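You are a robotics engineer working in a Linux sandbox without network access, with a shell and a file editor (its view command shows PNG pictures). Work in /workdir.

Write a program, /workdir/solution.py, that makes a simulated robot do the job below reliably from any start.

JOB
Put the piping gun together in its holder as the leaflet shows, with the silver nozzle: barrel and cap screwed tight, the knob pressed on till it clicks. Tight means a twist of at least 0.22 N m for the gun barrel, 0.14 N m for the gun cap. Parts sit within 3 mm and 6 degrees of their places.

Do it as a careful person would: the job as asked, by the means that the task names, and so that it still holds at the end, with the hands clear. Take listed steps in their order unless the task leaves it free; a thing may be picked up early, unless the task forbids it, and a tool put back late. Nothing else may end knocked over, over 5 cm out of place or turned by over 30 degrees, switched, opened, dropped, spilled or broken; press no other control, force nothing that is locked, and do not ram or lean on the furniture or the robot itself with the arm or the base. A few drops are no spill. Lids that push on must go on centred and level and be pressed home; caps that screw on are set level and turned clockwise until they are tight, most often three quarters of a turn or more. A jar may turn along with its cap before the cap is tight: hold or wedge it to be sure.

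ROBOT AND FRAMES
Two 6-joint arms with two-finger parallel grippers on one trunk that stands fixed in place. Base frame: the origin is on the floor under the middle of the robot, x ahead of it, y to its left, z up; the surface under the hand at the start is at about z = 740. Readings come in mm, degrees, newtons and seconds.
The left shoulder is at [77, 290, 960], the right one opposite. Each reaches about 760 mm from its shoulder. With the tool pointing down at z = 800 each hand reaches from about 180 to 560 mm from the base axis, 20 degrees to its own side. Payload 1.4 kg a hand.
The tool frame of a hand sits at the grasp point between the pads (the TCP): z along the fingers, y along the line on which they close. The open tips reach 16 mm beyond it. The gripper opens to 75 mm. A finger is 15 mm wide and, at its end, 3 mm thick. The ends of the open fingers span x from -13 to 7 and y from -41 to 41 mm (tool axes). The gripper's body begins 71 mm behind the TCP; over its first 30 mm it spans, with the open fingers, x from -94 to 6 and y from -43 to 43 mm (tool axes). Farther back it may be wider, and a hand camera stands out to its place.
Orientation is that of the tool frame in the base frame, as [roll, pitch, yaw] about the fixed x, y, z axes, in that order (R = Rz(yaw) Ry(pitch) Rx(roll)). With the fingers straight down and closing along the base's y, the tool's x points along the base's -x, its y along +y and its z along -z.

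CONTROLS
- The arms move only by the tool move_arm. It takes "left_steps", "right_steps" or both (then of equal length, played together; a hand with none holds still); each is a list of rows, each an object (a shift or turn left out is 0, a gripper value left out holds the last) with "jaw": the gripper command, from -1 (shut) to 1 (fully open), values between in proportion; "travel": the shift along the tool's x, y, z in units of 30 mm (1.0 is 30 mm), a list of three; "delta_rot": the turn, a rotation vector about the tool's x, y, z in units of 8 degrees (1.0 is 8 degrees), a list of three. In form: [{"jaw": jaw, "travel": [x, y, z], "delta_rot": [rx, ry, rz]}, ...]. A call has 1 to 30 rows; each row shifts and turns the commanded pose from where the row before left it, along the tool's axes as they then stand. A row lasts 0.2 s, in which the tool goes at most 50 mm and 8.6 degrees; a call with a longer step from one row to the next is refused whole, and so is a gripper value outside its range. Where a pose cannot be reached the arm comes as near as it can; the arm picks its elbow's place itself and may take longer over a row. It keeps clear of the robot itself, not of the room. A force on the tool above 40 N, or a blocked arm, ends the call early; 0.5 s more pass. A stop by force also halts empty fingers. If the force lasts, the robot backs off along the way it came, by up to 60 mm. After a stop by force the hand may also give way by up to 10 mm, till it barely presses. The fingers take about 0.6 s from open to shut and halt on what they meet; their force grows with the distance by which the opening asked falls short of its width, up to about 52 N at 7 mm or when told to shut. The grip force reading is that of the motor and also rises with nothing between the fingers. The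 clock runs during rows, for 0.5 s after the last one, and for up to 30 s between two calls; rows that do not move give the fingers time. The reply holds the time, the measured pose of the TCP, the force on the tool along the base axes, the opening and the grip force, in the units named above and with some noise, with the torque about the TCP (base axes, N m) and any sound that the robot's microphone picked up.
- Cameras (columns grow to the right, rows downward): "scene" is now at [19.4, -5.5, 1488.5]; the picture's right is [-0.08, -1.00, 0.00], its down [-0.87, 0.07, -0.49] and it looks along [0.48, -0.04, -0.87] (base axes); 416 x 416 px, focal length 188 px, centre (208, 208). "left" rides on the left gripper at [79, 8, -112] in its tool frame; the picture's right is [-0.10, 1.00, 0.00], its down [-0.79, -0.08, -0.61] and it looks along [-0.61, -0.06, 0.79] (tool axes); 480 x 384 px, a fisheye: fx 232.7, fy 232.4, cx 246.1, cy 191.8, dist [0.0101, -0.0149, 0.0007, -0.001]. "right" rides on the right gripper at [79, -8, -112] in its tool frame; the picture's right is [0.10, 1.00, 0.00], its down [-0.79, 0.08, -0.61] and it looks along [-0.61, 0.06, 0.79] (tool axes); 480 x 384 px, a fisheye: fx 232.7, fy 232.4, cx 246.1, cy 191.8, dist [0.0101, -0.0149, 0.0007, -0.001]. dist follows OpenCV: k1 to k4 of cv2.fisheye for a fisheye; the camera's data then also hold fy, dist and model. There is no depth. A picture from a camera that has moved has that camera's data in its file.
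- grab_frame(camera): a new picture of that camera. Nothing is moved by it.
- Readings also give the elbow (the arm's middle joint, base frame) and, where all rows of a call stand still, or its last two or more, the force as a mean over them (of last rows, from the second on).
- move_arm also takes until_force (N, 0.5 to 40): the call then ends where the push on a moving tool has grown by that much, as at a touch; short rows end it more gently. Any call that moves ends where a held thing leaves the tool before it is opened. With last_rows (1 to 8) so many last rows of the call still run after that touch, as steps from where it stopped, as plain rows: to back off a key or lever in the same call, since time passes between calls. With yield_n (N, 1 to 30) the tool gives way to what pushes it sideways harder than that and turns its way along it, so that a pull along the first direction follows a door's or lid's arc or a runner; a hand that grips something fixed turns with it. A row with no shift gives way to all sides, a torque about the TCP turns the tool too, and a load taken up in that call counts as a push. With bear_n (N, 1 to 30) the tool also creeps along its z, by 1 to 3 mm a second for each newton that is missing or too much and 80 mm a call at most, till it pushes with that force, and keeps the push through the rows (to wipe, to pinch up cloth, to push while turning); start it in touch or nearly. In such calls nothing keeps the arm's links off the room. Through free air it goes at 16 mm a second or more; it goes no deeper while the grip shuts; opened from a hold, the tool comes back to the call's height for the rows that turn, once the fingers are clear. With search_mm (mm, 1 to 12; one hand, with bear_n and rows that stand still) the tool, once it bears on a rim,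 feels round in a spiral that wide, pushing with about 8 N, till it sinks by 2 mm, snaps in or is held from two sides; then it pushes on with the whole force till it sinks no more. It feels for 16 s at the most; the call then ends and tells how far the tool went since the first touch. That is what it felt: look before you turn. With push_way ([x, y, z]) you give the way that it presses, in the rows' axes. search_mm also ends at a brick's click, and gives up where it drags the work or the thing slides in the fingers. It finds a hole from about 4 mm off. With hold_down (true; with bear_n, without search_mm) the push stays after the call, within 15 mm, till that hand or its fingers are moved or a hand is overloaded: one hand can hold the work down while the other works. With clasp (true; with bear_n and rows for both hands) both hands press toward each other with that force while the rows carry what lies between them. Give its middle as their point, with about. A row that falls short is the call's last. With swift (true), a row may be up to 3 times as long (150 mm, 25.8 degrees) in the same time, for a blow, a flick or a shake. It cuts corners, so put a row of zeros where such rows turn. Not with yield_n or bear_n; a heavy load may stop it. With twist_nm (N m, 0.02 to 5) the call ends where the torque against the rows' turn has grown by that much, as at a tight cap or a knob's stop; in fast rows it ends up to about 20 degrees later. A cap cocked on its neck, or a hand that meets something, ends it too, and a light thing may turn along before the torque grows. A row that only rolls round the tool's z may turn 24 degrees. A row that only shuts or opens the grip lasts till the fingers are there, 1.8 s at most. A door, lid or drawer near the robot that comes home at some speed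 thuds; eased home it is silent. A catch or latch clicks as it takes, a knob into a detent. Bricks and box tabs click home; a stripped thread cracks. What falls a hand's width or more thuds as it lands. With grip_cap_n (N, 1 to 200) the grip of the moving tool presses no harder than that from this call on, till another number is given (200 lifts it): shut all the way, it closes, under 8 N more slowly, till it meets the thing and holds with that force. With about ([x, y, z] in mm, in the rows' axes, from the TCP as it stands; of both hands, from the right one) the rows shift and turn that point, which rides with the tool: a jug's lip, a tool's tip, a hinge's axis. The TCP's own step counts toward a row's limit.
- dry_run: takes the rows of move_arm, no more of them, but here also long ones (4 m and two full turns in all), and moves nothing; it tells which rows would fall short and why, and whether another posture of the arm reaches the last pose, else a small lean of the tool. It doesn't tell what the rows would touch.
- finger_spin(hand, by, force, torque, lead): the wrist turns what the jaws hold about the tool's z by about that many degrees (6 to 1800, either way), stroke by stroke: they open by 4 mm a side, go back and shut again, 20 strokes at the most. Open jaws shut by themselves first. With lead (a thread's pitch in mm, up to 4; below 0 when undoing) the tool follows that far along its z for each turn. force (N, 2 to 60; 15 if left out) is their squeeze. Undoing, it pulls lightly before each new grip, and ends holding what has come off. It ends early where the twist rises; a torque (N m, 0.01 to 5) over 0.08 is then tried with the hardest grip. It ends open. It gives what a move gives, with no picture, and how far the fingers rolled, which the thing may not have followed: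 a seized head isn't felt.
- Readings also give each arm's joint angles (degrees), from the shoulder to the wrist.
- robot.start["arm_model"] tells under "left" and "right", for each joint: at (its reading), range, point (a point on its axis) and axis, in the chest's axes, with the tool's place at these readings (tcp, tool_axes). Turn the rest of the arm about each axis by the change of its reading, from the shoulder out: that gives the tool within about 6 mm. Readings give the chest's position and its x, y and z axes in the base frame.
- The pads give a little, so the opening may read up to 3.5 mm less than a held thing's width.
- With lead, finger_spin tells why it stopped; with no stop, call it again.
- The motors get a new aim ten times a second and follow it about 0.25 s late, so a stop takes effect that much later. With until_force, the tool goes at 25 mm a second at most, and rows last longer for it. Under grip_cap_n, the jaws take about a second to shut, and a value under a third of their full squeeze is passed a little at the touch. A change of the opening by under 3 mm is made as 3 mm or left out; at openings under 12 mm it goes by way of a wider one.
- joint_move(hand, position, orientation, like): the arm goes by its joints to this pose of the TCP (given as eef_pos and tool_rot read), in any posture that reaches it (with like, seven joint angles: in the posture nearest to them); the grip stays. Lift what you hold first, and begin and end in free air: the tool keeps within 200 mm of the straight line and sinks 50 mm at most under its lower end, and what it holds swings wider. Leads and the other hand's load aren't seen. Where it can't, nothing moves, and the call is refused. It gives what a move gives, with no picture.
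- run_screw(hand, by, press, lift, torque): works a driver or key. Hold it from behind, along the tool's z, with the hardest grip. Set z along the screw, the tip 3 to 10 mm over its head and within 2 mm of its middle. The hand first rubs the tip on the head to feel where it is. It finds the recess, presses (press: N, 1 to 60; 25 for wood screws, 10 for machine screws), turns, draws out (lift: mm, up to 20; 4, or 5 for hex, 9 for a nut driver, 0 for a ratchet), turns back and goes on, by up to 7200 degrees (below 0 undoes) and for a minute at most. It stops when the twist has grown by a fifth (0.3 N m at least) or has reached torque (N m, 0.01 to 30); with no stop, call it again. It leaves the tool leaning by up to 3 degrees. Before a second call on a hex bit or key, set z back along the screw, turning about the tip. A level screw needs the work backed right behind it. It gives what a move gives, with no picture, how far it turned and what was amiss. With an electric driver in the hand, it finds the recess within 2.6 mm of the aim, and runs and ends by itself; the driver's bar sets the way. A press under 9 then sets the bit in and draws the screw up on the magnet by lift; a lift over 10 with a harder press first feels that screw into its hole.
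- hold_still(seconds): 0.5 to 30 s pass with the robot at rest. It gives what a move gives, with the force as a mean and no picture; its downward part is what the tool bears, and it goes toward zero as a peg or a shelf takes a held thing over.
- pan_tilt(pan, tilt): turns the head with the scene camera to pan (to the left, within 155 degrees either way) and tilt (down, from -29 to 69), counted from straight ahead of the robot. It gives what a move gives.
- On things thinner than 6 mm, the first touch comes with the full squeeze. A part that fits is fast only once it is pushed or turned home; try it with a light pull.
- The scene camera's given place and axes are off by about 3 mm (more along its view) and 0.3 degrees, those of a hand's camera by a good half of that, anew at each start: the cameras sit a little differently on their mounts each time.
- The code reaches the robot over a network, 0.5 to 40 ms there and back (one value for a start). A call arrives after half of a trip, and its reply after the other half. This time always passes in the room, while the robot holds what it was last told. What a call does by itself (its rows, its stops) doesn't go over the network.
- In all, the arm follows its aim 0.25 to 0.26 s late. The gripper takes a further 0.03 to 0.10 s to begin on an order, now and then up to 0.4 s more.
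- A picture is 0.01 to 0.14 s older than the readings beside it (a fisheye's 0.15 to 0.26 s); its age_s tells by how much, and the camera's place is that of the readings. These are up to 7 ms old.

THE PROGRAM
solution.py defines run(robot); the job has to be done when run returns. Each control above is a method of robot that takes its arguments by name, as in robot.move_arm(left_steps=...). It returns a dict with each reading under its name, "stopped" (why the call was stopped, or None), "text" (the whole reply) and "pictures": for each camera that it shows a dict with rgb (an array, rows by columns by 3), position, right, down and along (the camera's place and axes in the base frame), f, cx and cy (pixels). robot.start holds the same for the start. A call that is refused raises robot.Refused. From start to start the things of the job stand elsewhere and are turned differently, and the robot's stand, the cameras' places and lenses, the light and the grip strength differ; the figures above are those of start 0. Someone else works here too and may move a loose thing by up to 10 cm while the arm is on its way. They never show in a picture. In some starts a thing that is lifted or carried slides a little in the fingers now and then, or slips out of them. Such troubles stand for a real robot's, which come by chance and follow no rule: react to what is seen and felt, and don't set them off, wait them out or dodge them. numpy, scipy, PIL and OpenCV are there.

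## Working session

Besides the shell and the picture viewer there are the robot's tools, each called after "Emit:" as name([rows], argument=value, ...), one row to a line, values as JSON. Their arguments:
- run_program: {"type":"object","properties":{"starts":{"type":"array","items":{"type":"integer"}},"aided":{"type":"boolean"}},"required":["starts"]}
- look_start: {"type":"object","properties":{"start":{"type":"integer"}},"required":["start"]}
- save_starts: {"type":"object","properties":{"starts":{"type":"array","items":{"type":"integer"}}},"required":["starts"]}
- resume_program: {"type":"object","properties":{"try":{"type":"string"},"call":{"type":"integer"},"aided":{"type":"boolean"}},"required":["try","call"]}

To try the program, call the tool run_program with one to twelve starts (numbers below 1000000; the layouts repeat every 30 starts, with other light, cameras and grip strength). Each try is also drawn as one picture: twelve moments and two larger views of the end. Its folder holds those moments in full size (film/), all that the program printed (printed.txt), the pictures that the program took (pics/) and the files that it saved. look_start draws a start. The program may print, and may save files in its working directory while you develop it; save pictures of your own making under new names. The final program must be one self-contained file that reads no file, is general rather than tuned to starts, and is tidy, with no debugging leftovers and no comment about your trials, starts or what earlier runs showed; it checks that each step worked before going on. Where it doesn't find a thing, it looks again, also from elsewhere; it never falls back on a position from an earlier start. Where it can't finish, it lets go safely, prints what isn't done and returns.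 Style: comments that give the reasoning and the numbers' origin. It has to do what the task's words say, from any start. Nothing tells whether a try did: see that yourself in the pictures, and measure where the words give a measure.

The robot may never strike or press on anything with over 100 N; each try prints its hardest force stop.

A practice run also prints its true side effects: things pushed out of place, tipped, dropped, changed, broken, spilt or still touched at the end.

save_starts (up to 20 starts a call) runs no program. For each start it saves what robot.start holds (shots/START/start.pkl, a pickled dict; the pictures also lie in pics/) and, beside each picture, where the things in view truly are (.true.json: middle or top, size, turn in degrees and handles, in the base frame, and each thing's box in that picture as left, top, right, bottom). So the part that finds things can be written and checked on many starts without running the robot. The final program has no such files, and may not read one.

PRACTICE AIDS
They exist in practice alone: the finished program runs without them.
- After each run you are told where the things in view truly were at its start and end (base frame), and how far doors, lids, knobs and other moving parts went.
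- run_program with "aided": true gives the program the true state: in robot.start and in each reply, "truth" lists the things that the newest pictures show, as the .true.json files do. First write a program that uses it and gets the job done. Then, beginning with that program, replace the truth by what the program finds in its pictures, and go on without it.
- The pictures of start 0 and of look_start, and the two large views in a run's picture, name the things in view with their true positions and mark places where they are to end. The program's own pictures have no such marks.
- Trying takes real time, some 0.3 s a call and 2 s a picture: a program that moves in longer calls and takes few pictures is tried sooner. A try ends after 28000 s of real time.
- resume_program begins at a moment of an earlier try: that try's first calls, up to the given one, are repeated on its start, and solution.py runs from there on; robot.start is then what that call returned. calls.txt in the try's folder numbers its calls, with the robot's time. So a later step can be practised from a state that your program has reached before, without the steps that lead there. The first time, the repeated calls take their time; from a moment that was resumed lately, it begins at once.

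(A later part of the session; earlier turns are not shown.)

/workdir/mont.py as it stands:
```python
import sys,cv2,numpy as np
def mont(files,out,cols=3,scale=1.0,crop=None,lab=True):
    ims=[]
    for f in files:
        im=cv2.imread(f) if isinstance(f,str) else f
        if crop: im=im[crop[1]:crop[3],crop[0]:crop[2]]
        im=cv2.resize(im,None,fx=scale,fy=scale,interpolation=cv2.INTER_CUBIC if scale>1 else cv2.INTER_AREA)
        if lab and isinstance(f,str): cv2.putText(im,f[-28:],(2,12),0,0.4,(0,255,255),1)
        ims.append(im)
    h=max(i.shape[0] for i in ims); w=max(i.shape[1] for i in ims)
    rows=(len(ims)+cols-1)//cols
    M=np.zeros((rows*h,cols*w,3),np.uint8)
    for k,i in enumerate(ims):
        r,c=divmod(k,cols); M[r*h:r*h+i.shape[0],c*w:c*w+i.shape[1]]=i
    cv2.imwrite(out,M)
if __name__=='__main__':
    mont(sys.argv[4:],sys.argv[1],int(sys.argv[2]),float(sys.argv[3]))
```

```bash
cd /workdir; ls runs/004_start0 runs/004_start0/pics; cut -c1-600 runs/004_start0/printed.txt | head -32; cat runs/004_start0/calls.txt | cut -c1-200 | head; python3 mont.py v/a.png 3 1.0 runs/004_start0/pics/*right.png
```

```text
runs/004_start0:
calls.txt
film
film.png
pics
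printed.txt
solution.py

runs/004_start0/pics:
000_left.json
000_left.png
000_right.json
000_right.png
000_scene.json
000_scene.png
005_right.json
005_right.png
007_right.json
007_right.png
009_right.json
009_right.png
011_right.json
011_right.png
014_right.json
014_right.png
016_right.json
016_right.png
018_right.json
018_right.png
020_right.json
020_right.png
023_right.json
023_right.png
025_right.json
025_right.png
dict_keys(['stopped', 'text', 't', 'left_eef_pos', 'left_tool_rot', 'left_contact_force', 'left_wrist_torque', 'left_width', 'left_grip_force', 'left_joint angles', 'left_elbow', 'right_eef_pos', 'right_tool_rot', 'right_contact_force', 'right_wrist_torque', 'right_width', 'right_grip_force', 'right_joint angles', 'right_elbow', 'chest position', 'chest axes', 'head pan, tilt', 'truth', 'pictures', 'arm_model'])
left to [ 330.  330. 1000.] got [329.7, 331.7, 999.3] rot err [ 0.4 -0.2  0.1] None [] [0.0, -0.7, -0.2] [-5.6, 9.3, 0.0, 90.1, 80.4, 90.4, -5.4]
t: 2.0
left_eef_pos: [329.7, 331.7, 999.3]
left_tool_rot: [179.6, 0.2, -179.9]
left_contact_force: [0.0, -0.7, -0.2]
left_wrist_torque: [0.06, -0.04, 0.05]
left_width: 75.0
left_grip_force: 0.0
left_joint angles: [-5.6, 9.3, 0.0, 90.1, 80.4, 90.4, -5.4]
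left_elbow: [122.0, 305.9, 1221.1]
right_eef_pos: [307.2, -122.7, 978.7]
right_tool_rot: [-179.6, -1.2, -179.9]
right_contact_force: [0.0, 0.5, 0.0]
right_wrist_torque: [0.0, -0.02, 0.02]
right_width: 75.0
right_grip_force: 0.1
right_joint angles: [31.2, 16.2, 0.0, 86.5, 78.5, 89.7, 31.1]
right_elbow: [139.9, -251.0, 1213.1]
left joints allow a turn about the tool's z of: [120.0, -130.0]
chest position: [0.1, 0.1, 960.0]
chest axes: [[1.0, 0.0, 0.0], [0.0, 1.0, 0.0], [0.0, 0.0, 1.0]]
head pan, tilt: [-4.8, 60.9]
dict_keys(['stopped', 'text', 't', 'left_eef_pos', 'left_tool_rot', 'left_contact_force', 'left_wrist_torque', 'left_width', 'left_grip_force', 'left_joint angles', 'left_elbow', 'right_eef_pos', 'right_tool_rot', 'right_contact_force', 'right_wrist_torque', 'right_width', 'right_grip_force', 'right_joint angles', 'right_elbow', "left joints allow a turn about the tool's z of", 'chest position', 'chest axes', 'head pan, tilt', 'truth', 'pictures'])
[{'name': 'gun collar', 'centre': [531.0, 153.0, 752.0], 'size': [49.0, 57.0, 24.0], 'yaw': -13.0, 'tilt': 0, 'foot_top_z': [740.0, 764.0]}, {'name': 'round nozzle', 'centre': [599.0, 1.0, 757.0], 'size': [39.0, 39.0, 34.0], 'yaw': -54.0, 'tilt': 0, 'foot_top_z': [740.0, 774.0]}, {'name': 'gun plunger', 'centre': [312.0, -96.0, 807.0], 'size': [34.0, 34.0, 135.0], 'yaw': -128.0, 'tilt': 0, 'foot_top_z': [740.0, 875.0]}, {'name': 'dose sleeve', 'centre': [398.0, -134.0, 751.0], 'size': [23.0, 23.0, 22.0], 'yaw': -141.0, 'tilt': 0, 'foot_top_z': [740.0, 762.0]}, {'name': 'gun barrel', 'centre': 
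right to [ 400.  -60. 1000.] got [365.8, -84.7, 990.8] rot err [ 0.2 -0.  -0. ] None [] [-4.3, -2.4, -2.1] [31.5, 32.8, 0.0, 59.7, 87.4, 89.8, 31.5]
right to [560. -20. 930.] got [524.0, -44.1, 923.3] rot err [ 0.4 -0.  -0.4] None [] [-1.8, -2.4, 0.1] [34.1, 32.5, 0.0, 83.6, 24.2, 113.3, 26.1]
taken dict_keys(['stopped', 'text', 'taken', 'truth', 'pictures'])
right to [690.  90. 950.] got [623.6, 38.9, 927.2] rot err [-0.5  4.1 -0.2] None [] [-1.2, -1.0, 0.7] [36.8, 71.8, 0.0, 16.2, 44.5, 119.3, 23.5]
right to [660.  90. 880.] got [592.8, 40.3, 874.0] rot err [0.6 2.5 0.1] None [] [2.0, 0.3, -0.1] [38.8, 55.8, 0.0, 60.6, 14.8, 120.8, 24.9]
right to [640.  90. 830.] got [569.7, 41.3, 824.6] rot err [0.3 2.9 0.2] None [] [1.2, 1.2, -0.1] [40.5, 55.9, 0.0, 71.8, 4.7, 121.9, 26.1]
right to [690.   0. 950.] got [624.4, -48.6, 930.4] rot err [-0.2  3.4 -0.2] None [] [0.7, 0.0, -0.1] [29.1, 46.8, 0.0, 64.1, 18.4, 113.6, 17.8]
1 2.0 s move_arm
2 3.1 s move_arm
3 5.1 s move_arm
4 5.1 s grab_frame
5 6.7 s move_arm
6 6.7 s grab_frame
7 7.9 s move_arm
8 7.9 s grab_frame
9 8.9 s move_arm
10 8.9 s grab_frame
```

View /workdir/v/a.png

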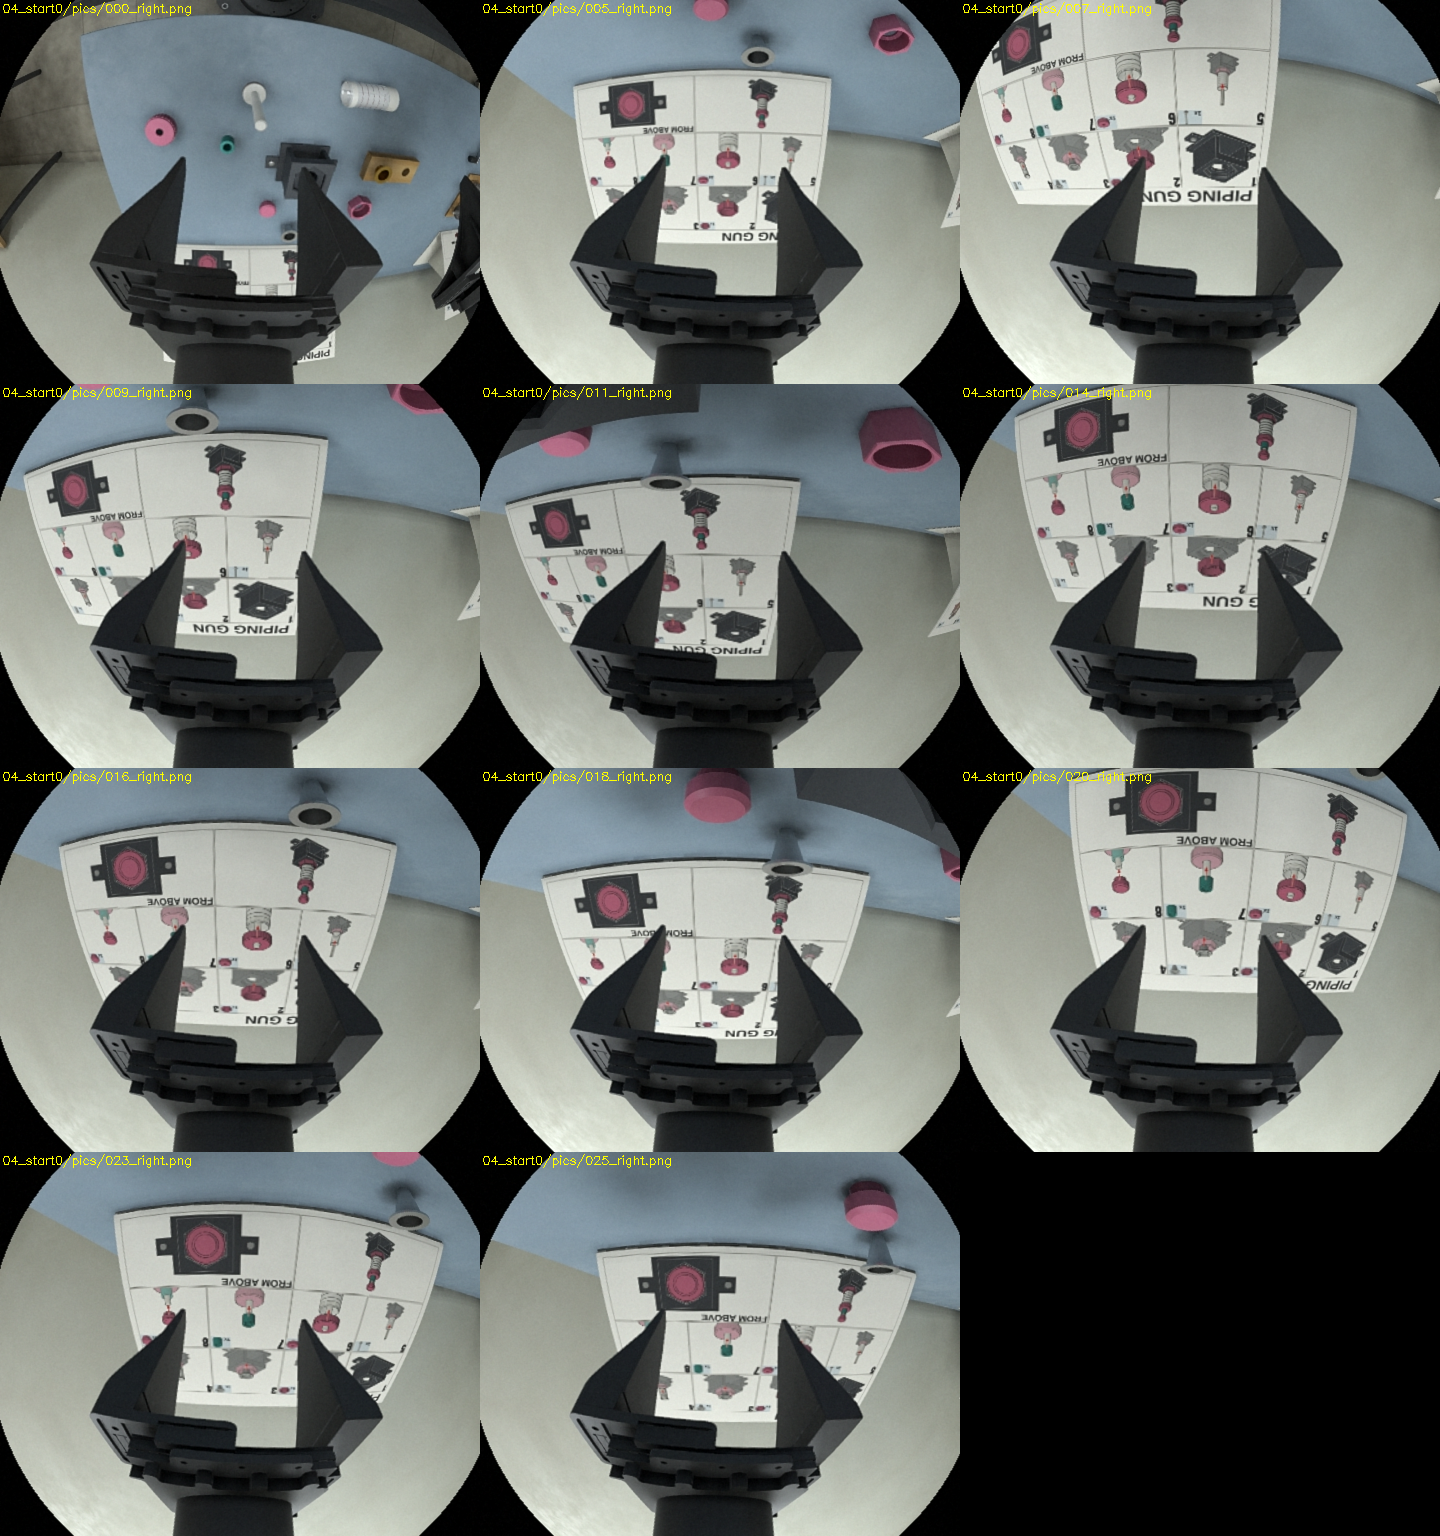

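```bash
cd /workdir; python3 - <<'E'
import cv2,numpy as np
from mont import mont
ims=[]
for n,c in (('007',(10,0,330,215)),('014',(50,0,400,230)),('020',(100,0,450,230))):
    im=cv2.imread(f'runs/004_start0/pics/{n}_right.png')[c[1]:c[3],c[0]:c[2]][::-1,::-1]
    ims.append(cv2.resize(im,None,fx=3,fy=3,interpolation=cv2.INTER_LANCZOS4))
mont(ims[1:],'v/a.png',1)
E
```

```text
(no output)
```

View /workdir/v/a.png

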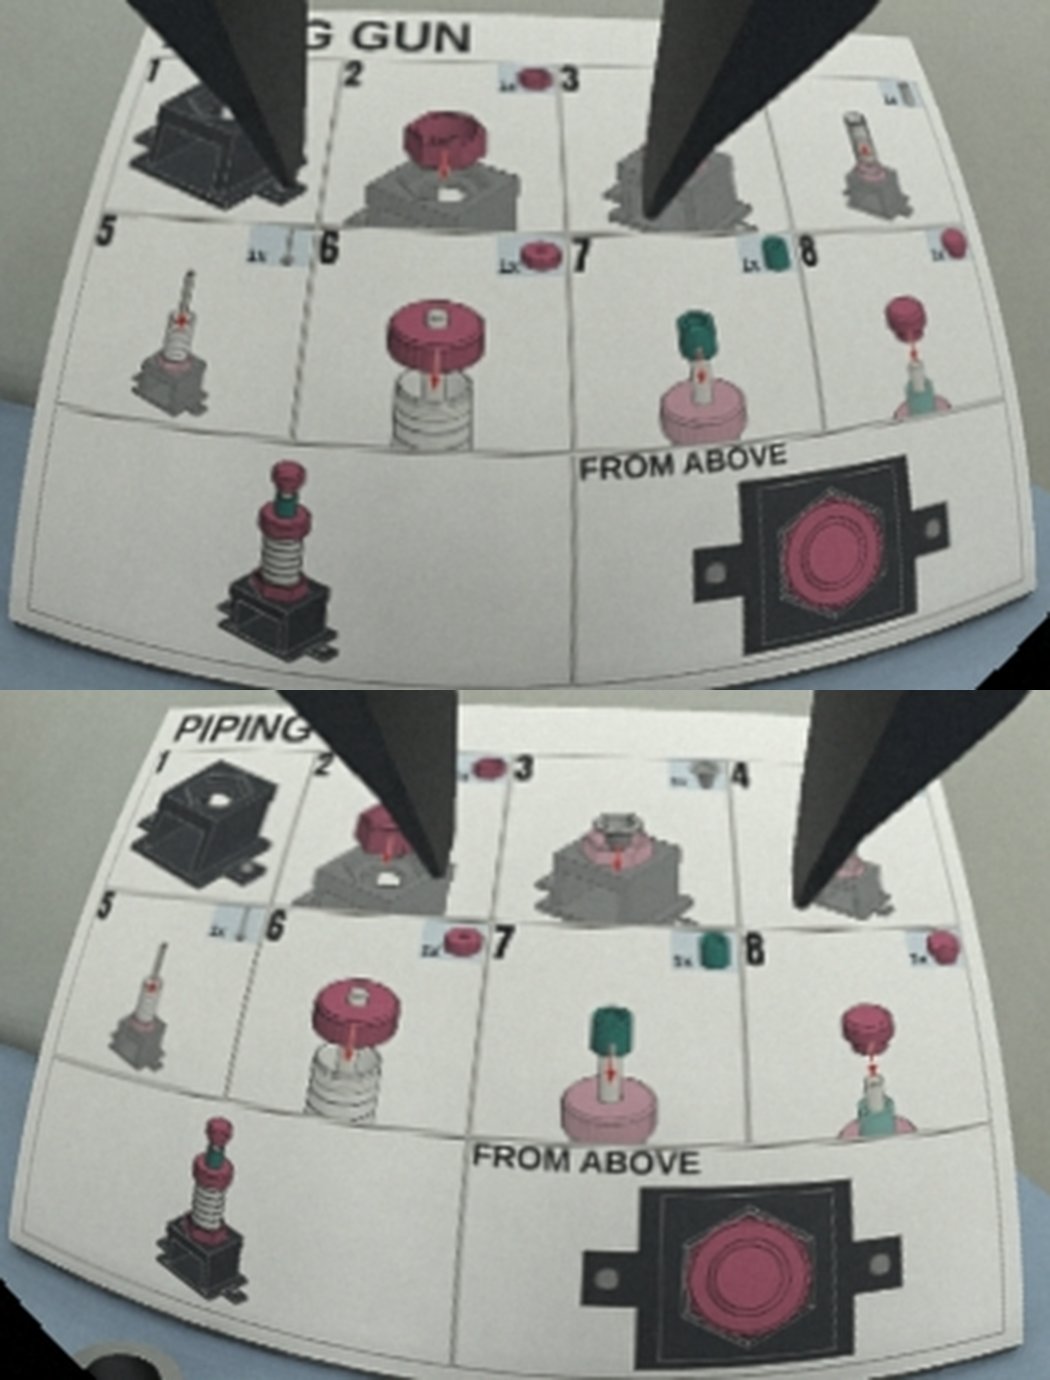

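```bash
cd /workdir; cat > kin0.py <<'E'
import numpy as np,pickle
from scipy.spatial.transform import Rotation as Ro
def rv(a): return Ro.from_rotvec(a).as_matrix()
class Arm:
    def __init__(s,m,chest):
        idx=[0,1,3,4,5,6]
        s.q0=np.radians(np.array(m['at'])[idx]); s.rng=np.radians(np.array(m['range'])[idx])
        s.pt=np.array(m['point'])[idx]+chest; s.ax=np.array(m['axis'])[idx]; s.ax/=np.linalg.norm(s.ax,axis=1)[:,None]
        s.p=np.array(m['tcp'])+chest; s.R=np.array(m['tool_axes']).T
    def fk(s,q):
        R=np.eye(3);t=np.zeros(3);A=[];P=[]
        for i in range(6):
            A.append(R@s.ax[i]);P.append(R@s.pt[i]+t)
            Ri=rv(s.ax[i]*(q[i]-s.q0[i]))
            t=t+R@(s.pt[i]-Ri@s.pt[i]);R=R@Ri
        return R@s.p+t,R@s.R,np.array(A),np.array(P)
if __name__=='__main__':
    np.set_printoptions(precision=2,suppress=True)
    for n in (0,1,2,7):
        d=pickle.load(open(f'shots/{n}/start.pkl','rb'))
        for h in('left','right'):
            a=Arm(d['arm_model'][h],np.array(d['chest position']))
            p,R,A,P=a.fk(np.radians([0,0,90,90,90,0]))
            print(n,h,p,Ro.from_matrix(R).as_euler('xyz',degrees=True)); 
            if n==0: print(np.c_[P,A])
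E
python3 kin0.py
python3 - <<'E'
import pickle,numpy as np,cv2,json
from mont import mont
ims=[]
for n in range(30):
    d=pickle.load(open(f'shots/{n}/start.pkl','rb')); c=d['pictures']['scene']
    T={}
    for cc in ['scene','left','right']:
        for t in json.load(open(f'shots/{n}/pics/000_{cc}.true.json'))['things']: T[t['name']]=t
    b=T['nozzle block']['centre']
    X,Y=np.meshgrid(b[0]+np.arange(100,-100,-1.),b[1]-190+np.arange(100,-100,-1.),indexing='ij')
    P=np.stack([X,Y,X*0+742],-1)-c['position']
    z=P@c['along'];u=P@c['right']/z*c['f']+c['cx']-.5;v=P@c['down']/z*c['f']+c['cy']-.5
    im=cv2.remap(c['rgb'][...,::-1].copy(),u.astype('f4'),v.astype('f4'),cv2.INTER_CUBIC)
    cv2.drawMarker(im,(100,100),(0,255,255),0,10); cv2.putText(im,f"{n} {b[0]:.0f} {b[1]-190:.0f} f{c['f']:.0f}",(0,12),0,.45,(0,255,255))
    ims.append(im)
mont(ims,'v/a.png',6)
E
```

```text
0 left [ 281.05  300.1  1043.69] [-179.99   -0.    180.  ]
[[  60.1   300.1   919.1     0.      0.     -1.  ]
 [  80.12  300.03  960.      0.      1.      0.  ]
 [  80.11  300.07 1223.98    0.      1.     -0.  ]
 [ 325.15  300.07 1284.03    0.      1.     -0.  ]
 [ 364.61  300.12 1209.99    1.     -0.     -0.  ]
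 [ 325.12  300.11 1174.73    0.      0.      1.  ]]
0 right [ 281.12 -299.91 1043.76] [-179.99    0.01 -180.  ]
[[  60.1  -299.9   919.1     0.      0.      1.  ]
 [  80.11 -299.87  960.     -0.      1.      0.  ]
 [  80.12 -299.86 1224.05   -0.      1.      0.  ]
 [ 325.08 -299.93 1284.06   -0.      1.      0.  ]
 [ 364.56 -299.96 1210.     -1.      0.     -0.  ]
 [ 325.13 -299.89 1174.74    0.     -0.     -1.  ]]
1 left [ 281.21  300.06 1043.65] [ 180.    0. -180.]
1 right [ 281.15 -300.   1043.61] [180.    -0.01 179.99]
2 left [ 280.78  300.07 1043.81] [ 180.      0.01 -179.99]
2 right [ 280.8  -299.98 1043.81] [ 180.    0. -180.]
7 left [ 281.06  299.81 1043.78] [ 180.      0.01 -179.99]
7 right [ 280.97 -300.19 1043.65] [ 179.99   -0.   -179.99]
```

View /workdir/v/a.png

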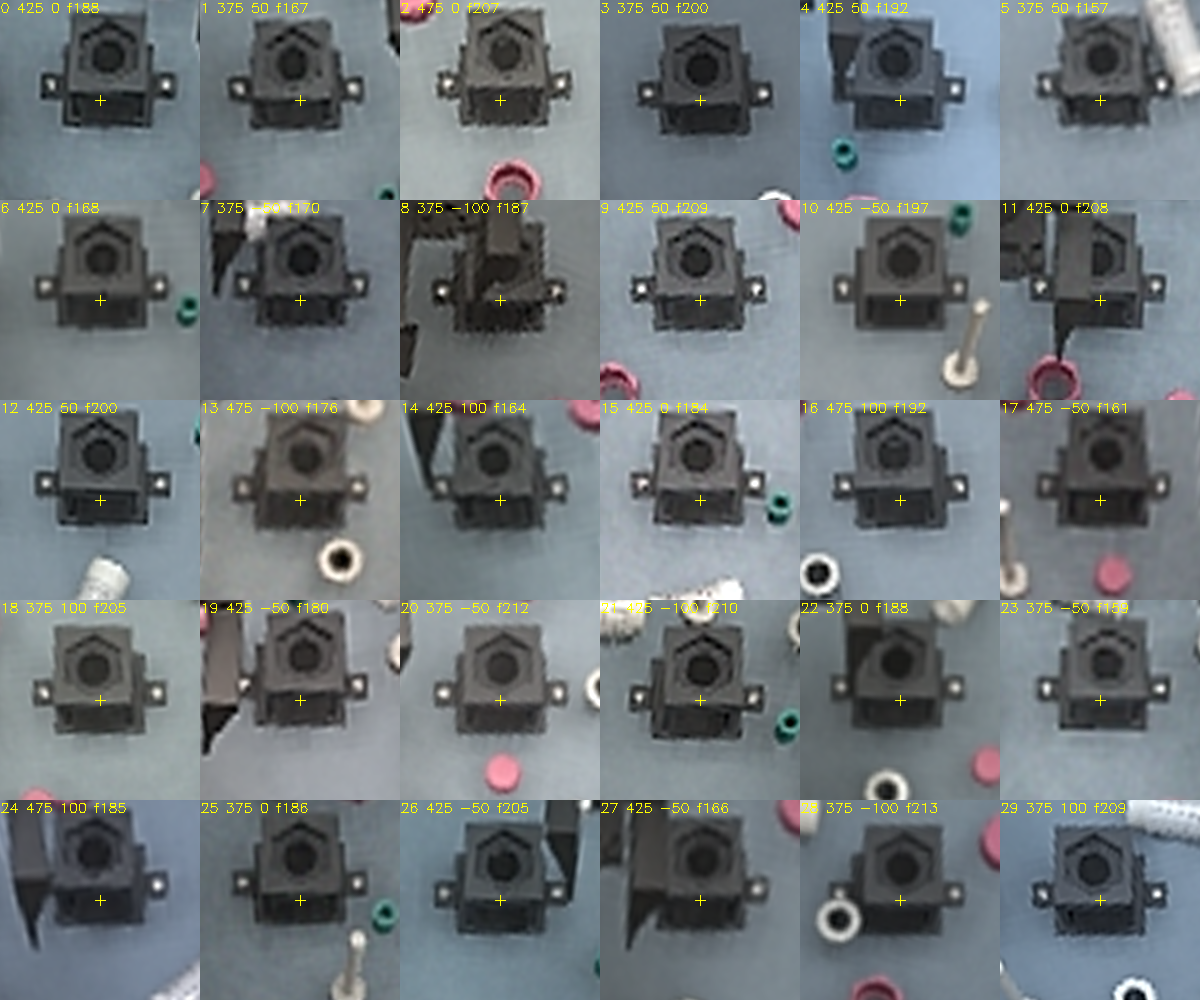

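```bash
cd /workdir; mkdir -p dev; cat > dev/core0.py <<'E'
import numpy as np, pickle, cv2
from scipy.spatial.transform import Rotation as Ro
np.set_printoptions(precision=2,suppress=True,linewidth=200)
def rot(rpy): return Ro.from_euler('xyz',rpy,degrees=True).as_matrix()
def rvec(v): return Ro.from_rotvec(np.asarray(v,float),degrees=True).as_matrix()
def logr(R): return Ro.from_matrix(R).as_rotvec(degrees=True)
DOWN=np.diag([-1.,1,-1])
def ori(yaw,pitch=0,roll=0): return rvec([0,0,yaw])@rvec([roll,0,0])@rvec([0,-pitch,0])@DOWN
SIDE={'left':1,'right':-1}
LO=np.array([-148,-88,2,-88,2,-118.]);HI=np.array([173,118,175,88,178,118.])
def fk(h,q,full=False):
    s=SIDE[h]
    R=rvec([0,0,-s*q[0]]);p=np.array([60,300*s,960.])+R@[20,0,0]
    P=[np.array([60,300*s,960.]),p];A=[np.array([0,0,-s]),R[:,1]]
    R=R@rvec([0,q[1],0]);p=p+R@[0,0,264];P.append(p);A.append(R[:,1])
    R=R@rvec([0,q[2]-90,0]);p=p+R@[245,0,60];P.append(p);A.append(R[:,1])
    R=R@rvec([0,q[3]-90,0]);p=p+R@[0,0,-74];P.append(p);A.append(s*R[:,0])
    R=R@rvec([s*(q[4]-90),0,0]);P.append(p);A.append(s*R[:,2])
    R=R@rvec([0,0,s*q[5]]);p=p+R@[-44,0,-166.3]
    if full: return p,R@DOWN,np.array(P),np.array(A)
    return p,R@DOWN
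def ik(h,p,R):
    s=SIDE[h]
    w=p-44*R[:,0]-166.3*R[:,2]-[60,300*s,960]
    az=np.degrees(np.arctan2(w[1],w[0]));B=rvec([0,0,az]);w=B.T@w;Rl=B.T@R@DOWN
    a,b,c=Ro.from_matrix(Rl).as_euler('YXZ',degrees=True)
    t=np.radians(a)
    x=w[0]+74*np.sin(t)-20;z=w[2]+74*np.cos(t)
    L=np.hypot(245,60);d=np.hypot(x,z)
    if d>=264+L or d<30: return None
    q2=90-np.degrees(np.arctan2(z,x)+np.arccos((264**2+d*d-L*L)/(2*264*d)))
    el=180-np.degrees(np.arccos((264**2+L*L-d*d)/(2*264*L)))
    q4=el+np.degrees(np.arctan2(60,245))
    return np.array([-s*az,q2,q4,a+180-q2-q4,90+s*b,s*c])
def margin(q): return -99 if q is None else min((q-LO).min(),(HI-q).min(),q[2]-25)
def jq(r,h): return np.array(r[h+'_joint angles'])[[0,1,3,4,5,6]]
def pose(r,h): return np.array(r[h+'_eef_pos'],float),rot(r[h+'_tool_rot'])
class Bot:
    def __init__(s,robot):
        s.robot=robot;s.r=robot.start;s.log=[]
        s.cmd={h:pose(s.r,h) for h in SIDE}
    def rows(s,h,poses):
        rows=[];p0,R0=s.cmd[h]
        for p,R in poses:
            rows.append({'travel':list(R0.T@(p-p0)/30),'delta_rot':list(logr(R0.T@R)/8)});p0,R0=p,R
        s.cmd[h]=(p0,R0)
        return rows
    def send(s,h,poses,jaw=None,**kw):
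        for k in range(0,len(poses),30):
            rows=s.rows(h,poses[k:k+30])
            if jaw is not None: rows[0]['jaw']=jaw
            s.r=s.robot.move_arm(**{h+'_steps':rows},**kw)
            if s.r['stopped']: print('STOPPED',s.r['stopped']);break
        s.log.append(dict(h=h,cmd=s.cmd[h],r={k:v for k,v in s.r.items() if k not in('pictures',)}))
        return s.r
    def line(s,h,p,R,step=30,astep=7,still=0,**kw):
        p0,R0=s.cmd[h];p=np.array(p,float);v=logr(R0.T@R)
        n=max(1,int(np.ceil(max(np.linalg.norm(p-p0)/step,np.linalg.norm(v)/astep))))
        return s.send(h,[(p0+(p-p0)*i/n,R0@rvec(v*i/n)) for i in range(1,n+1)]+[(p,R)]*still,**kw)
    def jmove(s,h,p,R,still=0,**kw):
        q0=ik(h,*s.cmd[h]);q1=ik(h,np.array(p,float),R)
        assert margin(q1)>0,(p,q1)
        n=1
        while True:
            ps=[fk(h,q0+(q1-q0)*i/n) for i in range(n+1)]
            if all(np.linalg.norm(a[0]-b[0])<40 and np.linalg.norm(logr(a[1].T@b[1]))<8 for a,b in zip(ps,ps[1:])):break
            n+=1
        return s.send(h,ps[1:]+ps[-1:]*still,**kw)
    def snap(s,c,tag=''):
        r=s.robot.grab_frame(camera=c);pic=r['pictures'][c]
        s.log.append(dict(cam=c,tag=tag,pic=pic,truth=r.get('truth'),cmd=s.cmd.get(c),r={k:v for k,v in s.r.items() if k!='pictures'}))
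        return pic
    def save(s): pickle.dump(s.log,open('log.pkl','wb'))
E
python3 - <<'E'
import sys;sys.path.insert(0,'dev')
from core0 import *
for n in (0,1,2,7):
    d=pickle.load(open(f'shots/{n}/start.pkl','rb'))
    for h in SIDE:
        p,R=pose(d,h);print(fk(h,jq(d,h))[0]-p,logr(fk(h,jq(d,h))[1]@R.T),ik(h,p,R)-jq(d,h))
q=np.array([38.8,55.8,60.6,14.8,120.8,24.9]);print(fk('right',q),ik('right',*fk('right',q)))
E
cat > dev/e1.py <<'E'
def run(robot):
    b=Bot(robot)
    def show(h,tag=''):
        print(tag,'t',b.r['t'],'dp',pose(b.r,h)[0]-b.cmd[h][0],'dq',jq(b.r,h)-ik(h,*b.cmd[h]),'F',b.r[h+'_contact_force'])
    h='right'
    b.jmove(h,[400,-150,900],ori(20,15));show(h)
    for i in range(2): b.line(h,*b.cmd[h]);show(h,'zero')
    for ax in (2,0,1):
        for d in [2]*6+[-2]*9+[2]*3:
            p,R=b.cmd[h];p=p.copy();p[ax]+=d;b.line(h,p,R);show(h,f'{ax} {d}')
    T={t['name']:np.array(t['centre']) for t in robot.start['truth']}
    T['holder']=T['nozzle block']+[10,-190,20]
    b.jmove('left',[330,330,1000],ori(0,10))
    def views(h,name,vs):
        c=T[name];s=SIDE[h];az=np.degrees(np.arctan2(c[1]-300*s,c[0]-60))
        for dy,pit,up,back in vs:
            R=ori(az+dy,pit);p=c+[0,0,up]+rvec([0,0,az+dy])@[back,0,0]
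            if margin(ik(h,p,R))<3: print('skip',name,dy,pit);continue
            hi=np.array([p[0],p[1],max(p[2],900)])
            lo=b.cmd[h][0].copy();lo[2]=max(lo[2],900)
            if margin(ik(h,lo,b.cmd[h][1]))>1:b.line(h,lo,b.cmd[h][1])
            if margin(ik(h,hi,R))>1:b.jmove(h,hi,R)
            b.jmove(h,p,R,still=1);show(h,name);b.snap(h,name)
    views(h,'gun cap',[(0,15,22,20),(0,35,22,10)])
    views(h,'dose sleeve',[(0,15,20,20)])
    views(h,'gun knob',[(0,20,20,10),(-40,35,15,5)])
    views(h,'holder',[(0,20,50,10),(-60,20,50,10),(-40,50,70,30),(60,20,50,0)])
    b.jmove(h,[330,-330,1000],ori(0,10))
    h='left'
    views(h,'gun collar',[(0,15,30,20),(40,30,30,10)])
    views(h,'round nozzle',[(10,35,30,0)])
    views(h,'star nozzle',[(0,10,40,20)])
    views(h,'gun barrel',[(0,10,40,30),(50,10,40,30),(50,35,45,40),(-40,25,40,20),(100,15,40,20)])
    views(h,'holder',[(0,20,50,10),(60,20,50,10),(40,50,70,30),(-60,20,50,0)])
    b.save()
E
cat dev/core0.py dev/e1.py > solution.py
```

```text
[-0.04  0.21 -0.19] [ 0.07 -0.01  0.1 ] [ 0.    0.02 -0.06  0.02 -0.07 -0.1 ]
[-0.12 -0.17  0.15] [ 0.04 -0.02 -0.01] [ 0.03  0.08 -0.06  0.02  0.02  0.02]
[0.06 0.05 0.13] [ 0.01 -0.06  0.1 ] [ 0.01  0.04 -0.01  0.01 -0.04 -0.09]
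[ 0.25  0.26 -0.4 ] [0.06 0.01 0.  ] [ 0.02 -0.04 -0.05  0.12  0.05  0.02]
[ 0.04 -0.29 -0.05] [-0.1   0.05 -0.  ] [-0.02 -0.06  0.05 -0.08  0.06 -0.02]
[-0.13 -0.06  0.33] [ 0.02 -0.1   0.  ] [-0.01  0.12 -0.05  0.03 -0.02 -0.01]
[ 0.25 -0.07 -0.25] [ 0.04 -0.05  0.  ] [-0.01 -0.04  0.    0.05 -0.06 -0.01]
[ 0.07 -0.14  0.19] [-0.02  0.01 -0.  ] [ 0.   -0.02  0.07 -0.03 -0.02 -0.  ]
(array([593.19,  39.85, 874.09]), array([[-0.57,  0.  ,  0.82],
       [ 0.01,  1.  ,  0.01],
       [-0.82,  0.01, -0.57]])) [ 38.8  55.8  60.6  14.8 120.8  24.9]
```

Emit:
run_program(starts=[0], aided=true)

```text
start 0: the program ran to its end; ended at 150 s after 143 calls; force stops 0; side effects: none; picture: runs/005_start0/film.png
truly, at the start (base frame, mm): gun collar middle [531.0, 153.0, 752.0], turned -13.0 degrees; round nozzle middle [599.0, 1.0, 757.0], turned -54.0 degrees; gun plunger middle [312.0, -96.0, 807.0], turned -128.0 degrees; dose sleeve middle [398.0, -134.0, 751.0], turned -141.0 degrees; gun barrel middle [290.0, 85.0, 760.0], turned -85.0 degrees; gun cap middle [374.0, -243.0, 749.0], turned 12.0 degrees; gun knob middle [538.0, -53.0, 752.0], turned -97.0 degrees; star nozzle middle [425.0, 154.0, 762.0], turned -90.0 degrees; nozzle block middle [425.0, 190.0, 750.0], turned -90.0 degrees; mill crank middle [340.0, 490.0, 749.0], turned 0.0 degrees
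truly, at the end (base frame, mm): gun collar middle [531.0, 153.0, 752.0], turned -13.0 degrees; round nozzle middle [599.0, 1.0, 757.0], turned -54.0 degrees; gun plunger middle [312.0, -96.0, 807.0], turned -128.0 degrees; dose sleeve middle [398.0, -134.0, 751.0], turned -141.0 degrees; gun barrel middle [290.0, 85.0, 760.0], turned -85.0 degrees; gun cap middle [374.0, -243.0, 749.0], turned 12.0 degrees; gun knob middle [538.0, -53.0, 752.0], turned -97.0 degrees; star nozzle middle [425.0, 154.0, 762.0], turned -90.0 degrees; nozzle block middle [425.0, 190.0, 750.0], turned -90.0 degrees; leaflet middle [766.0, -77.0, 873.0], turned -88.0 degrees
2] dq [ 0.14  0.36 -0.2   0.12  0.23  0.34] F [0.1, 1.5, -0.3]
1 2 t 41.9 dp [-0.4 -0.2 -1.2] dq [0.06 0.19 0.03 0.06 0.16 0.07] F [-1.9, -1.1, -0.6]
1 2 t 42.6 dp [ 0.1 -1.  -0.1] dq [-0.13  0.03  0.05 -0.01  0.09 -0.11] F [0.7, 0.2, -0.9]
1 2 t 43.4 dp [ 0.1 -1.6  0.1] dq [-0.21 -0.14  0.19 -0.07  0.01 -0.18] F [-0.1, -0.1, -0.1]
gun cap t 48.8 dp [0.62 0.03 3.1 ] dq [ 0.01 -0.58  0.05  0.33  0.2   0.1 ] F [0.2, 0.6, 1.1]
gun cap t 53.1 dp [0.86 0.91 1.1 ] dq [ 0.11 -0.13 -0.33  0.56  0.1   0.2 ] F [0.8, -0.1, 0.5]
dose sleeve t 57.6 dp [1.55 3.08 2.6 ] dq [ 0.24  0.09 -0.95  0.76  0.    0.3 ] F [2.2, 0.4, -0.4]
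gun knob t 61.1 dp [ 0.32 -3.39  2.3 ] dq [-0.33 -0.41  0.38  0.23 -0.1   0.  ] F [4.7, 2.2, -0.1]
gun knob t 64.5 dp [ 0.92 -0.    3.5 ] dq [-0.05 -0.3  -0.18  0.31 -0.09 -0.07] F [-1.5, -0.5, 0.8]
holder t 69.5 dp [3.89 0.05 3.2 ] dq [-0.26  0.24 -1.19  0.65  0.    0.2 ] F [1.3, -0.5, 0.2]
holder t 74.3 dp [-0.41  1.44  4.8 ] dq [ 0.07 -0.66 -0.05  0.24 -0.23 -0.03] F [0.3, -0.4, 0.3]
holder t 78.2 dp [0.31 0.5  2.7 ] dq [-0.1  -0.35 -0.23  0.53 -0.4   0.51] F [0.0, -0.2, 0.3]
holder t 84.3 dp [1.5 1.9 4.7] dq [ 0.17 -0.05 -0.95  0.71  0.31  0.22] F [-0.5, 0.3, 1.0]
gun collar t 92.0 dp [-0.59  1.86  2.7 ] dq [-0.23 -0.93  1.17 -0.55 -0.1  -0.2 ] F [0.9, -0.5, -0.2]
gun collar t 96.7 dp [ 2.87 -0.25  5.  ] dq [-0.1  -0.09 -1.03  0.89 -0.15 -0.09] F [0.5, 0.1, -0.6]
round nozzle t 100.0 dp [0.3 2.6 4. ] dq [-0.18 -0.82  0.77 -0.05  0.18  0.4 ] F [4.4, -2.6, -0.4]
star nozzle t 103.4 dp [ 1.23 -1.57  0.3 ] dq [ 0.3  -0.3   0.33 -0.63  0.3   0.3 ] F [-0.5, 0.4, 0.1]
gun barrel t 107.7 dp [-0.32 -2.01  2.  ] dq [ 0.23 -0.19 -0.25  0.24  0.    0.3 ] F [2.0, -1.0, -0.5]
gun barrel t 112.4 dp [1.52 0.08 2.  ] dq [-0.21 -0.35 -0.08  0.02 -0.17 -0.3 ] F [0.2, 1.0, -0.2]
gun barrel t 116.5 dp [ 2.09 -0.63  0.  ] dq [-0.27 -0.03  0.17 -0.9  -0.29 -0.29] F [-0.7, -0.2, 1.4]
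gun barrel t 122.2 dp [ 0.99 -2.15  2.  ] dq [ 0.38 -0.15 -0.26  0.03  0.48  0.58] F [1.3, -1.6, 0.0]
gun barrel t 129.3 dp [-0.21 -0.96  2.1 ] dq [-0.05 -0.49  0.07 -0.   -0.4  -0.31] F [0.4, -0.7, 0.9]
holder t 135.2 dp [ 0.99 -2.35  2.9 ] dq [ 0.14 -0.16 -0.29 -0.05  0.1   0.3 ] F [-0.9, 0.0, 0.1]
holder t 139.9 dp [-0.91 -0.24  1.9 ] dq [-0.03 -0.76  0.95 -0.66 -0.33 -0.03] F [-0.7, 0.2, 0.2]
holder t 143.8 dp [ 1.31 -0.1   0.8 ] dq [-0.1  -0.05 -0.13  0.13 -0.1   0.51] F [0.4, -2.5, 0.3]
holder t 149.9 dp [ 1.3 -0.5  5. ] dq [ 0.07 -0.35 -0.55  0.51  0.31  0.12] F [0.7, -0.6, 0.9]
```

```bash
cd /workdir; head -57 runs/005_start0/printed.txt | cut -c1-110; ls runs/005_start0; python3 - <<'E'
import pickle,cv2,numpy as np
from mont import mont
L=[l for l in pickle.load(open('runs/005_start0/log.pkl','rb')) if 'cam' in l]
ims=[]
for i,l in enumerate(L):
    im=l['pic']['rgb'][:300,40:440,::-1].copy();cv2.putText(im,f"{i} {l['tag']}",(2,290),0,.5,(0,255,255));ims.append(im)
mont(ims[:20],'v/a.png',4)
E
```

```text
 t 1.4 dp [-1.2  1.8  2.7] dq [ 0.29 -0.34 -0.11  0.33  0.01  0.42] F [0.2, -0.2, 1.4]
zero t 2.1 dp [-1.3  1.9  2.8] dq [ 0.29 -0.34 -0.21  0.33  0.01  0.52] F [-0.9, 0.0, 1.0]
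zero t 2.9 dp [-1.3  1.9  2.8] dq [ 0.29 -0.34 -0.11  0.33  0.01  0.52] F [-0.4, 0.3, 0.7]
2 2 t 3.6 dp [-1.5  1.7  0.8] dq [ 0.29 -0.23  0.1   0.1   0.01  0.52] F [-0.7, 0.0, -0.3]
2 2 t 4.4 dp [-1.7  1.5 -0.3] dq [ 0.29 -0.13  0.23 -0.03  0.01  0.42] F [-1.2, 0.2, 0.0]
2 2 t 5.1 dp [-2.3  1.3 -1.2] dq [ 0.29 -0.02  0.35  0.04  0.01  0.52] F [-1.2, -0.6, -0.7]
2 2 t 5.9 dp [-1.6  1.2 -1.7] dq [ 0.19  0.08  0.28 -0.19  0.01  0.42] F [1.4, -0.1, -1.0]
2 2 t 6.6 dp [-1.   0.1 -1.9] dq [ 0.09  0.18  0.11 -0.03  0.01  0.22] F [-0.1, -0.7, -1.1]
2 2 t 7.4 dp [-0.8  0.4 -3. ] dq [ 0.09  0.28  0.25 -0.26  0.01  0.22] F [0.3, -0.3, -0.3]
2 -2 t 8.1 dp [-0.9  0.6 -1.2] dq [0.09 0.18 0.01 0.17 0.01 0.22] F [0.7, 0.9, -0.1]
2 -2 t 8.9 dp [-0.6  1.1  0.7] dq [ 0.19  0.08 -0.32  0.31  0.01  0.32] F [0.7, 0.5, 0.4]
2 -2 t 9.6 dp [-0.8  0.6  1.3] dq [ 0.09 -0.02 -0.35  0.54  0.01  0.32] F [0.9, 0.2, 0.2]
2 -2 t 10.4 dp [0.1 0.8 2.8] dq [ 0.09 -0.13 -0.47  0.57  0.01  0.22] F [-0.5, 0.7, -0.2]
2 -2 t 11.1 dp [0.1 0.8 1.8] dq [-0.01 -0.13 -0.2   0.2  -0.09  0.22] F [-0.4, -0.1, 0.5]
2 -2 t 11.9 dp [0.  0.7 2.6] dq [ 0.09 -0.34 -0.11  0.23  0.01  0.22] F [-0.3, 0.1, 0.0]
2 -2 t 12.6 dp [-0.1  0.7  2.3] dq [ 0.09 -0.36 -0.03  0.06  0.01  0.22] F [0.0, 0.1, 0.4]
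2 -2 t 13.4 dp [0.1 0.5 2.8] dq [ 0.09 -0.38 -0.14  0.19  0.01  0.22] F [0.8, 0.8, 0.9]
2 -2 t 14.1 dp [0.5 0.7 2.8] dq [ 0.09 -0.3  -0.25  0.21  0.01  0.22] F [1.0, 0.8, 0.0]
2 2 t 14.9 dp [0.3 0.7 1.1] dq [ 0.09 -0.18  0.06 -0.11  0.01  0.22] F [-0.5, -0.1, 0.3]
2 2 t 15.6 dp [-0.9  0.3 -0.7] dq [ 0.09 -0.06  0.27 -0.24  0.01  0.22] F [-1.2, 0.1, 0.4]
2 2 t 16.4 dp [-2.1 -0.4 -3. ] dq [ 0.09 -0.04  0.69 -0.27  0.01  0.22] F [-0.6, 0.3, -0.1]
0 2 t 17.1 dp [-0.9  0.5  0.5] dq [ 0.11 -0.33  0.31 -0.21 -0.05  0.24] F [-1.2, -0.3, 0.5]
0 2 t 17.9 dp [-1.4  0.9  0.7] dq [ 0.14 -0.42  0.44 -0.25 -0.02  0.26] F [-1.1, 0.8, 0.0]
0 2 t 18.6 dp [-1.2  1.1  0.6] dq [ 0.26 -0.4   0.37 -0.3   0.11  0.27] F [-3.1, -1.2, -1.4]
0 2 t 19.4 dp [-0.5  0.8  0.1] dq [ 0.08 -0.29  0.41 -0.34  0.14  0.19] F [-2.2, 0.6, -0.2]
0 2 t 20.1 dp [-0.9  0.  -0.1] dq [ 0.1  -0.38  0.65 -0.5   0.07  0.21] F [-1.1, 0.0, -1.2]
0 2 t 20.9 dp [-1.3 -0.6  0.5] dq [ 0.02 -0.57  0.7  -0.45  0.1   0.12] F [-0.8, -0.1, 0.6]
0 -2 t 21.6 dp [ 0.5 -0.2  0.5] dq [-0.   -0.18  0.25 -0.3   0.07  0.11] F [0.0, 0.3, 0.1]
0 -2 t 22.4 dp [ 0.6 -0.2 -0.9] dq [-0.02  0.11  0.01 -0.14  0.14 -0.01] F [1.1, -0.3, 0.6]
0 -2 t 23.1 dp [ 0.1 -0.3 -1.6] dq [-0.04  0.2  -0.03 -0.1   0.11 -0.03] F [1.1, 0.3, -0.8]
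0 -2 t 23.9 dp [ 0.2 -1.3 -1.8] dq [-0.16  0.28  0.04 -0.05 -0.02 -0.14] F [1.9, -0.2, 0.9]
0 -2 t 24.6 dp [-0.7 -0.6 -2. ] dq [-0.09  0.17  0.11 -0.01  0.05 -0.06] F [1.1, 0.4, 0.4]
0 -2 t 25.4 dp [ 0.2  0.2 -1.3] dq [-0.01  0.36 -0.21  0.13  0.01  0.02] F [1.3, 0.3, -0.1]
0 -2 t 26.1 dp [ 0.4 -0.8 -1.5] dq [-0.14  0.44 -0.14  0.06 -0.02 -0.1 ] F [1.0, 0.1, -0.2]
0 -2 t 26.9 dp [ 1.1 -0.6 -1.2] dq [-0.16  0.42 -0.35  0.2  -0.05 -0.13] F [0.9, -0.3, 0.4]
0 -2 t 27.6 dp [ 0.  -1.5 -1.5] dq [-0.19  0.3  -0.07  0.13 -0.08 -0.25] F [0.9, 0.8, -0.1]
0 2 t 28.4 dp [-0.8 -2.3 -1. ] dq [-0.36 -0.08  0.35 -0.   -0.15 -0.13] F [1.2, 0.6, 0.4]
0 2 t 29.1 dp [-1.9 -1.7 -0.4] dq [-0.14 -0.36  0.56 -0.04 -0.02 -0.  ] F [-0.6, -0.7, -0.2]
0 2 t 29.9 dp [-1.3 -0.3  0.3] dq [-0.01 -0.34  0.49 -0.07  0.01  0.12] F [-1.7, -0.2, -0.5]
1 2 t 30.6 dp [-0.3 -1.1  0.5] dq [-0.19 -0.32  0.32 -0.14 -0.06 -0.05] F [-3.6, -1.4, -0.5]
1 2 t 31.4 dp [-0.7 -2.1  0.4] dq [-0.27 -0.39  0.46 -0.21 -0.13 -0.23] F [-1.0, -0.6, -0.2]
1 2 t 32.1 dp [-1.1 -1.1 -0.1] dq [-0.15 -0.37  0.5  -0.28 -0.2  -0.1 ] F [0.0, -0.6, -1.1]
1 2 t 32.9 dp [-0.4 -0.8  0.4] dq [-0.23 -0.34  0.45 -0.25 -0.27 -0.16] F [-0.6, 0.0, 0.4]
1 2 t 33.6 dp [ 0.1 -0.2 -0.3] dq [-0.11 -0.13  0.19 -0.33 -0.35 -0.13] F [-1.1, -1.1, 0.3]
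1 2 t 34.4 dp [-0.2  0.   0.3] dq [-0.18 -0.21  0.35 -0.3  -0.32 -0.1 ] F [-1.0, 0.0, -0.7]
1 -2 t 35.1 dp [0.5 0.7 0.4] dq [-0.11 -0.13  0.09 -0.23 -0.35  0.07] F [-0.3, 0.0, 0.3]
1 -2 t 35.9 dp [0.3 2.1 0.4] dq [ 0.17  0.06 -0.15 -0.05 -0.17  0.24] F [-0.7, -0.6, -0.5]
1 -2 t 36.6 dp [1.4 2.2 0.3] dq [ 0.05  0.23 -0.4  -0.08 -0.2   0.2 ] F [0.5, 1.1, 0.2]
1 -2 t 37.4 dp [ 1.7  1.8 -0.3] dq [ 0.03  0.41 -0.44 -0.01 -0.13  0.27] F [1.3, 0.6, 0.6]
1 -2 t 38.1 dp [ 0.4  1.  -0.9] dq [ 0.11  0.28 -0.28  0.06 -0.06  0.25] F [0.6, 1.0, 0.1]
1 -2 t 38.9 dp [-0.4 -0.1 -1.5] dq [-0.01  0.26 -0.11  0.13  0.01  0.12] F [1.7, 0.5, 0.3]
1 -2 t 39.6 dp [-0.5  0.1 -1.5] dq [ 0.07  0.23  0.05 -0.01  0.09  0.19] F [2.1, 1.4, 0.5]
1 -2 t 40.4 dp [-0.1  0.5 -1.4] dq [ 0.16  0.39 -0.17  0.16  0.16  0.27] F [1.2, 0.7, 0.7]
1 -2 t 41.1 dp [-0.1  0.6 -1.2] dq [ 0.14  0.36 -0.2   0.12  0.23  0.34] F [0.1, 1.5, -0.3]
1 2 t 41.9 dp [-0.4 -0.2 -1.2] dq [0.06 0.19 0.03 0.06 0.16 0.07] F [-1.9, -1.1, -0.6]
1 2 t 42.6 dp [ 0.1 -1.  -0.1] dq [-0.13  0.03  0.05 -0.01  0.09 -0.11] F [0.7, 0.2, -0.9]
1 2 t 43.4 dp [ 0.1 -1.6  0.1] dq [-0.21 -0.14  0.19 -0.07  0.01 -0.18] F [-0.1, -0.1, -0.1]
calls.txt
film
film.png
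log.pkl
pics
printed.txt
solution.py
```

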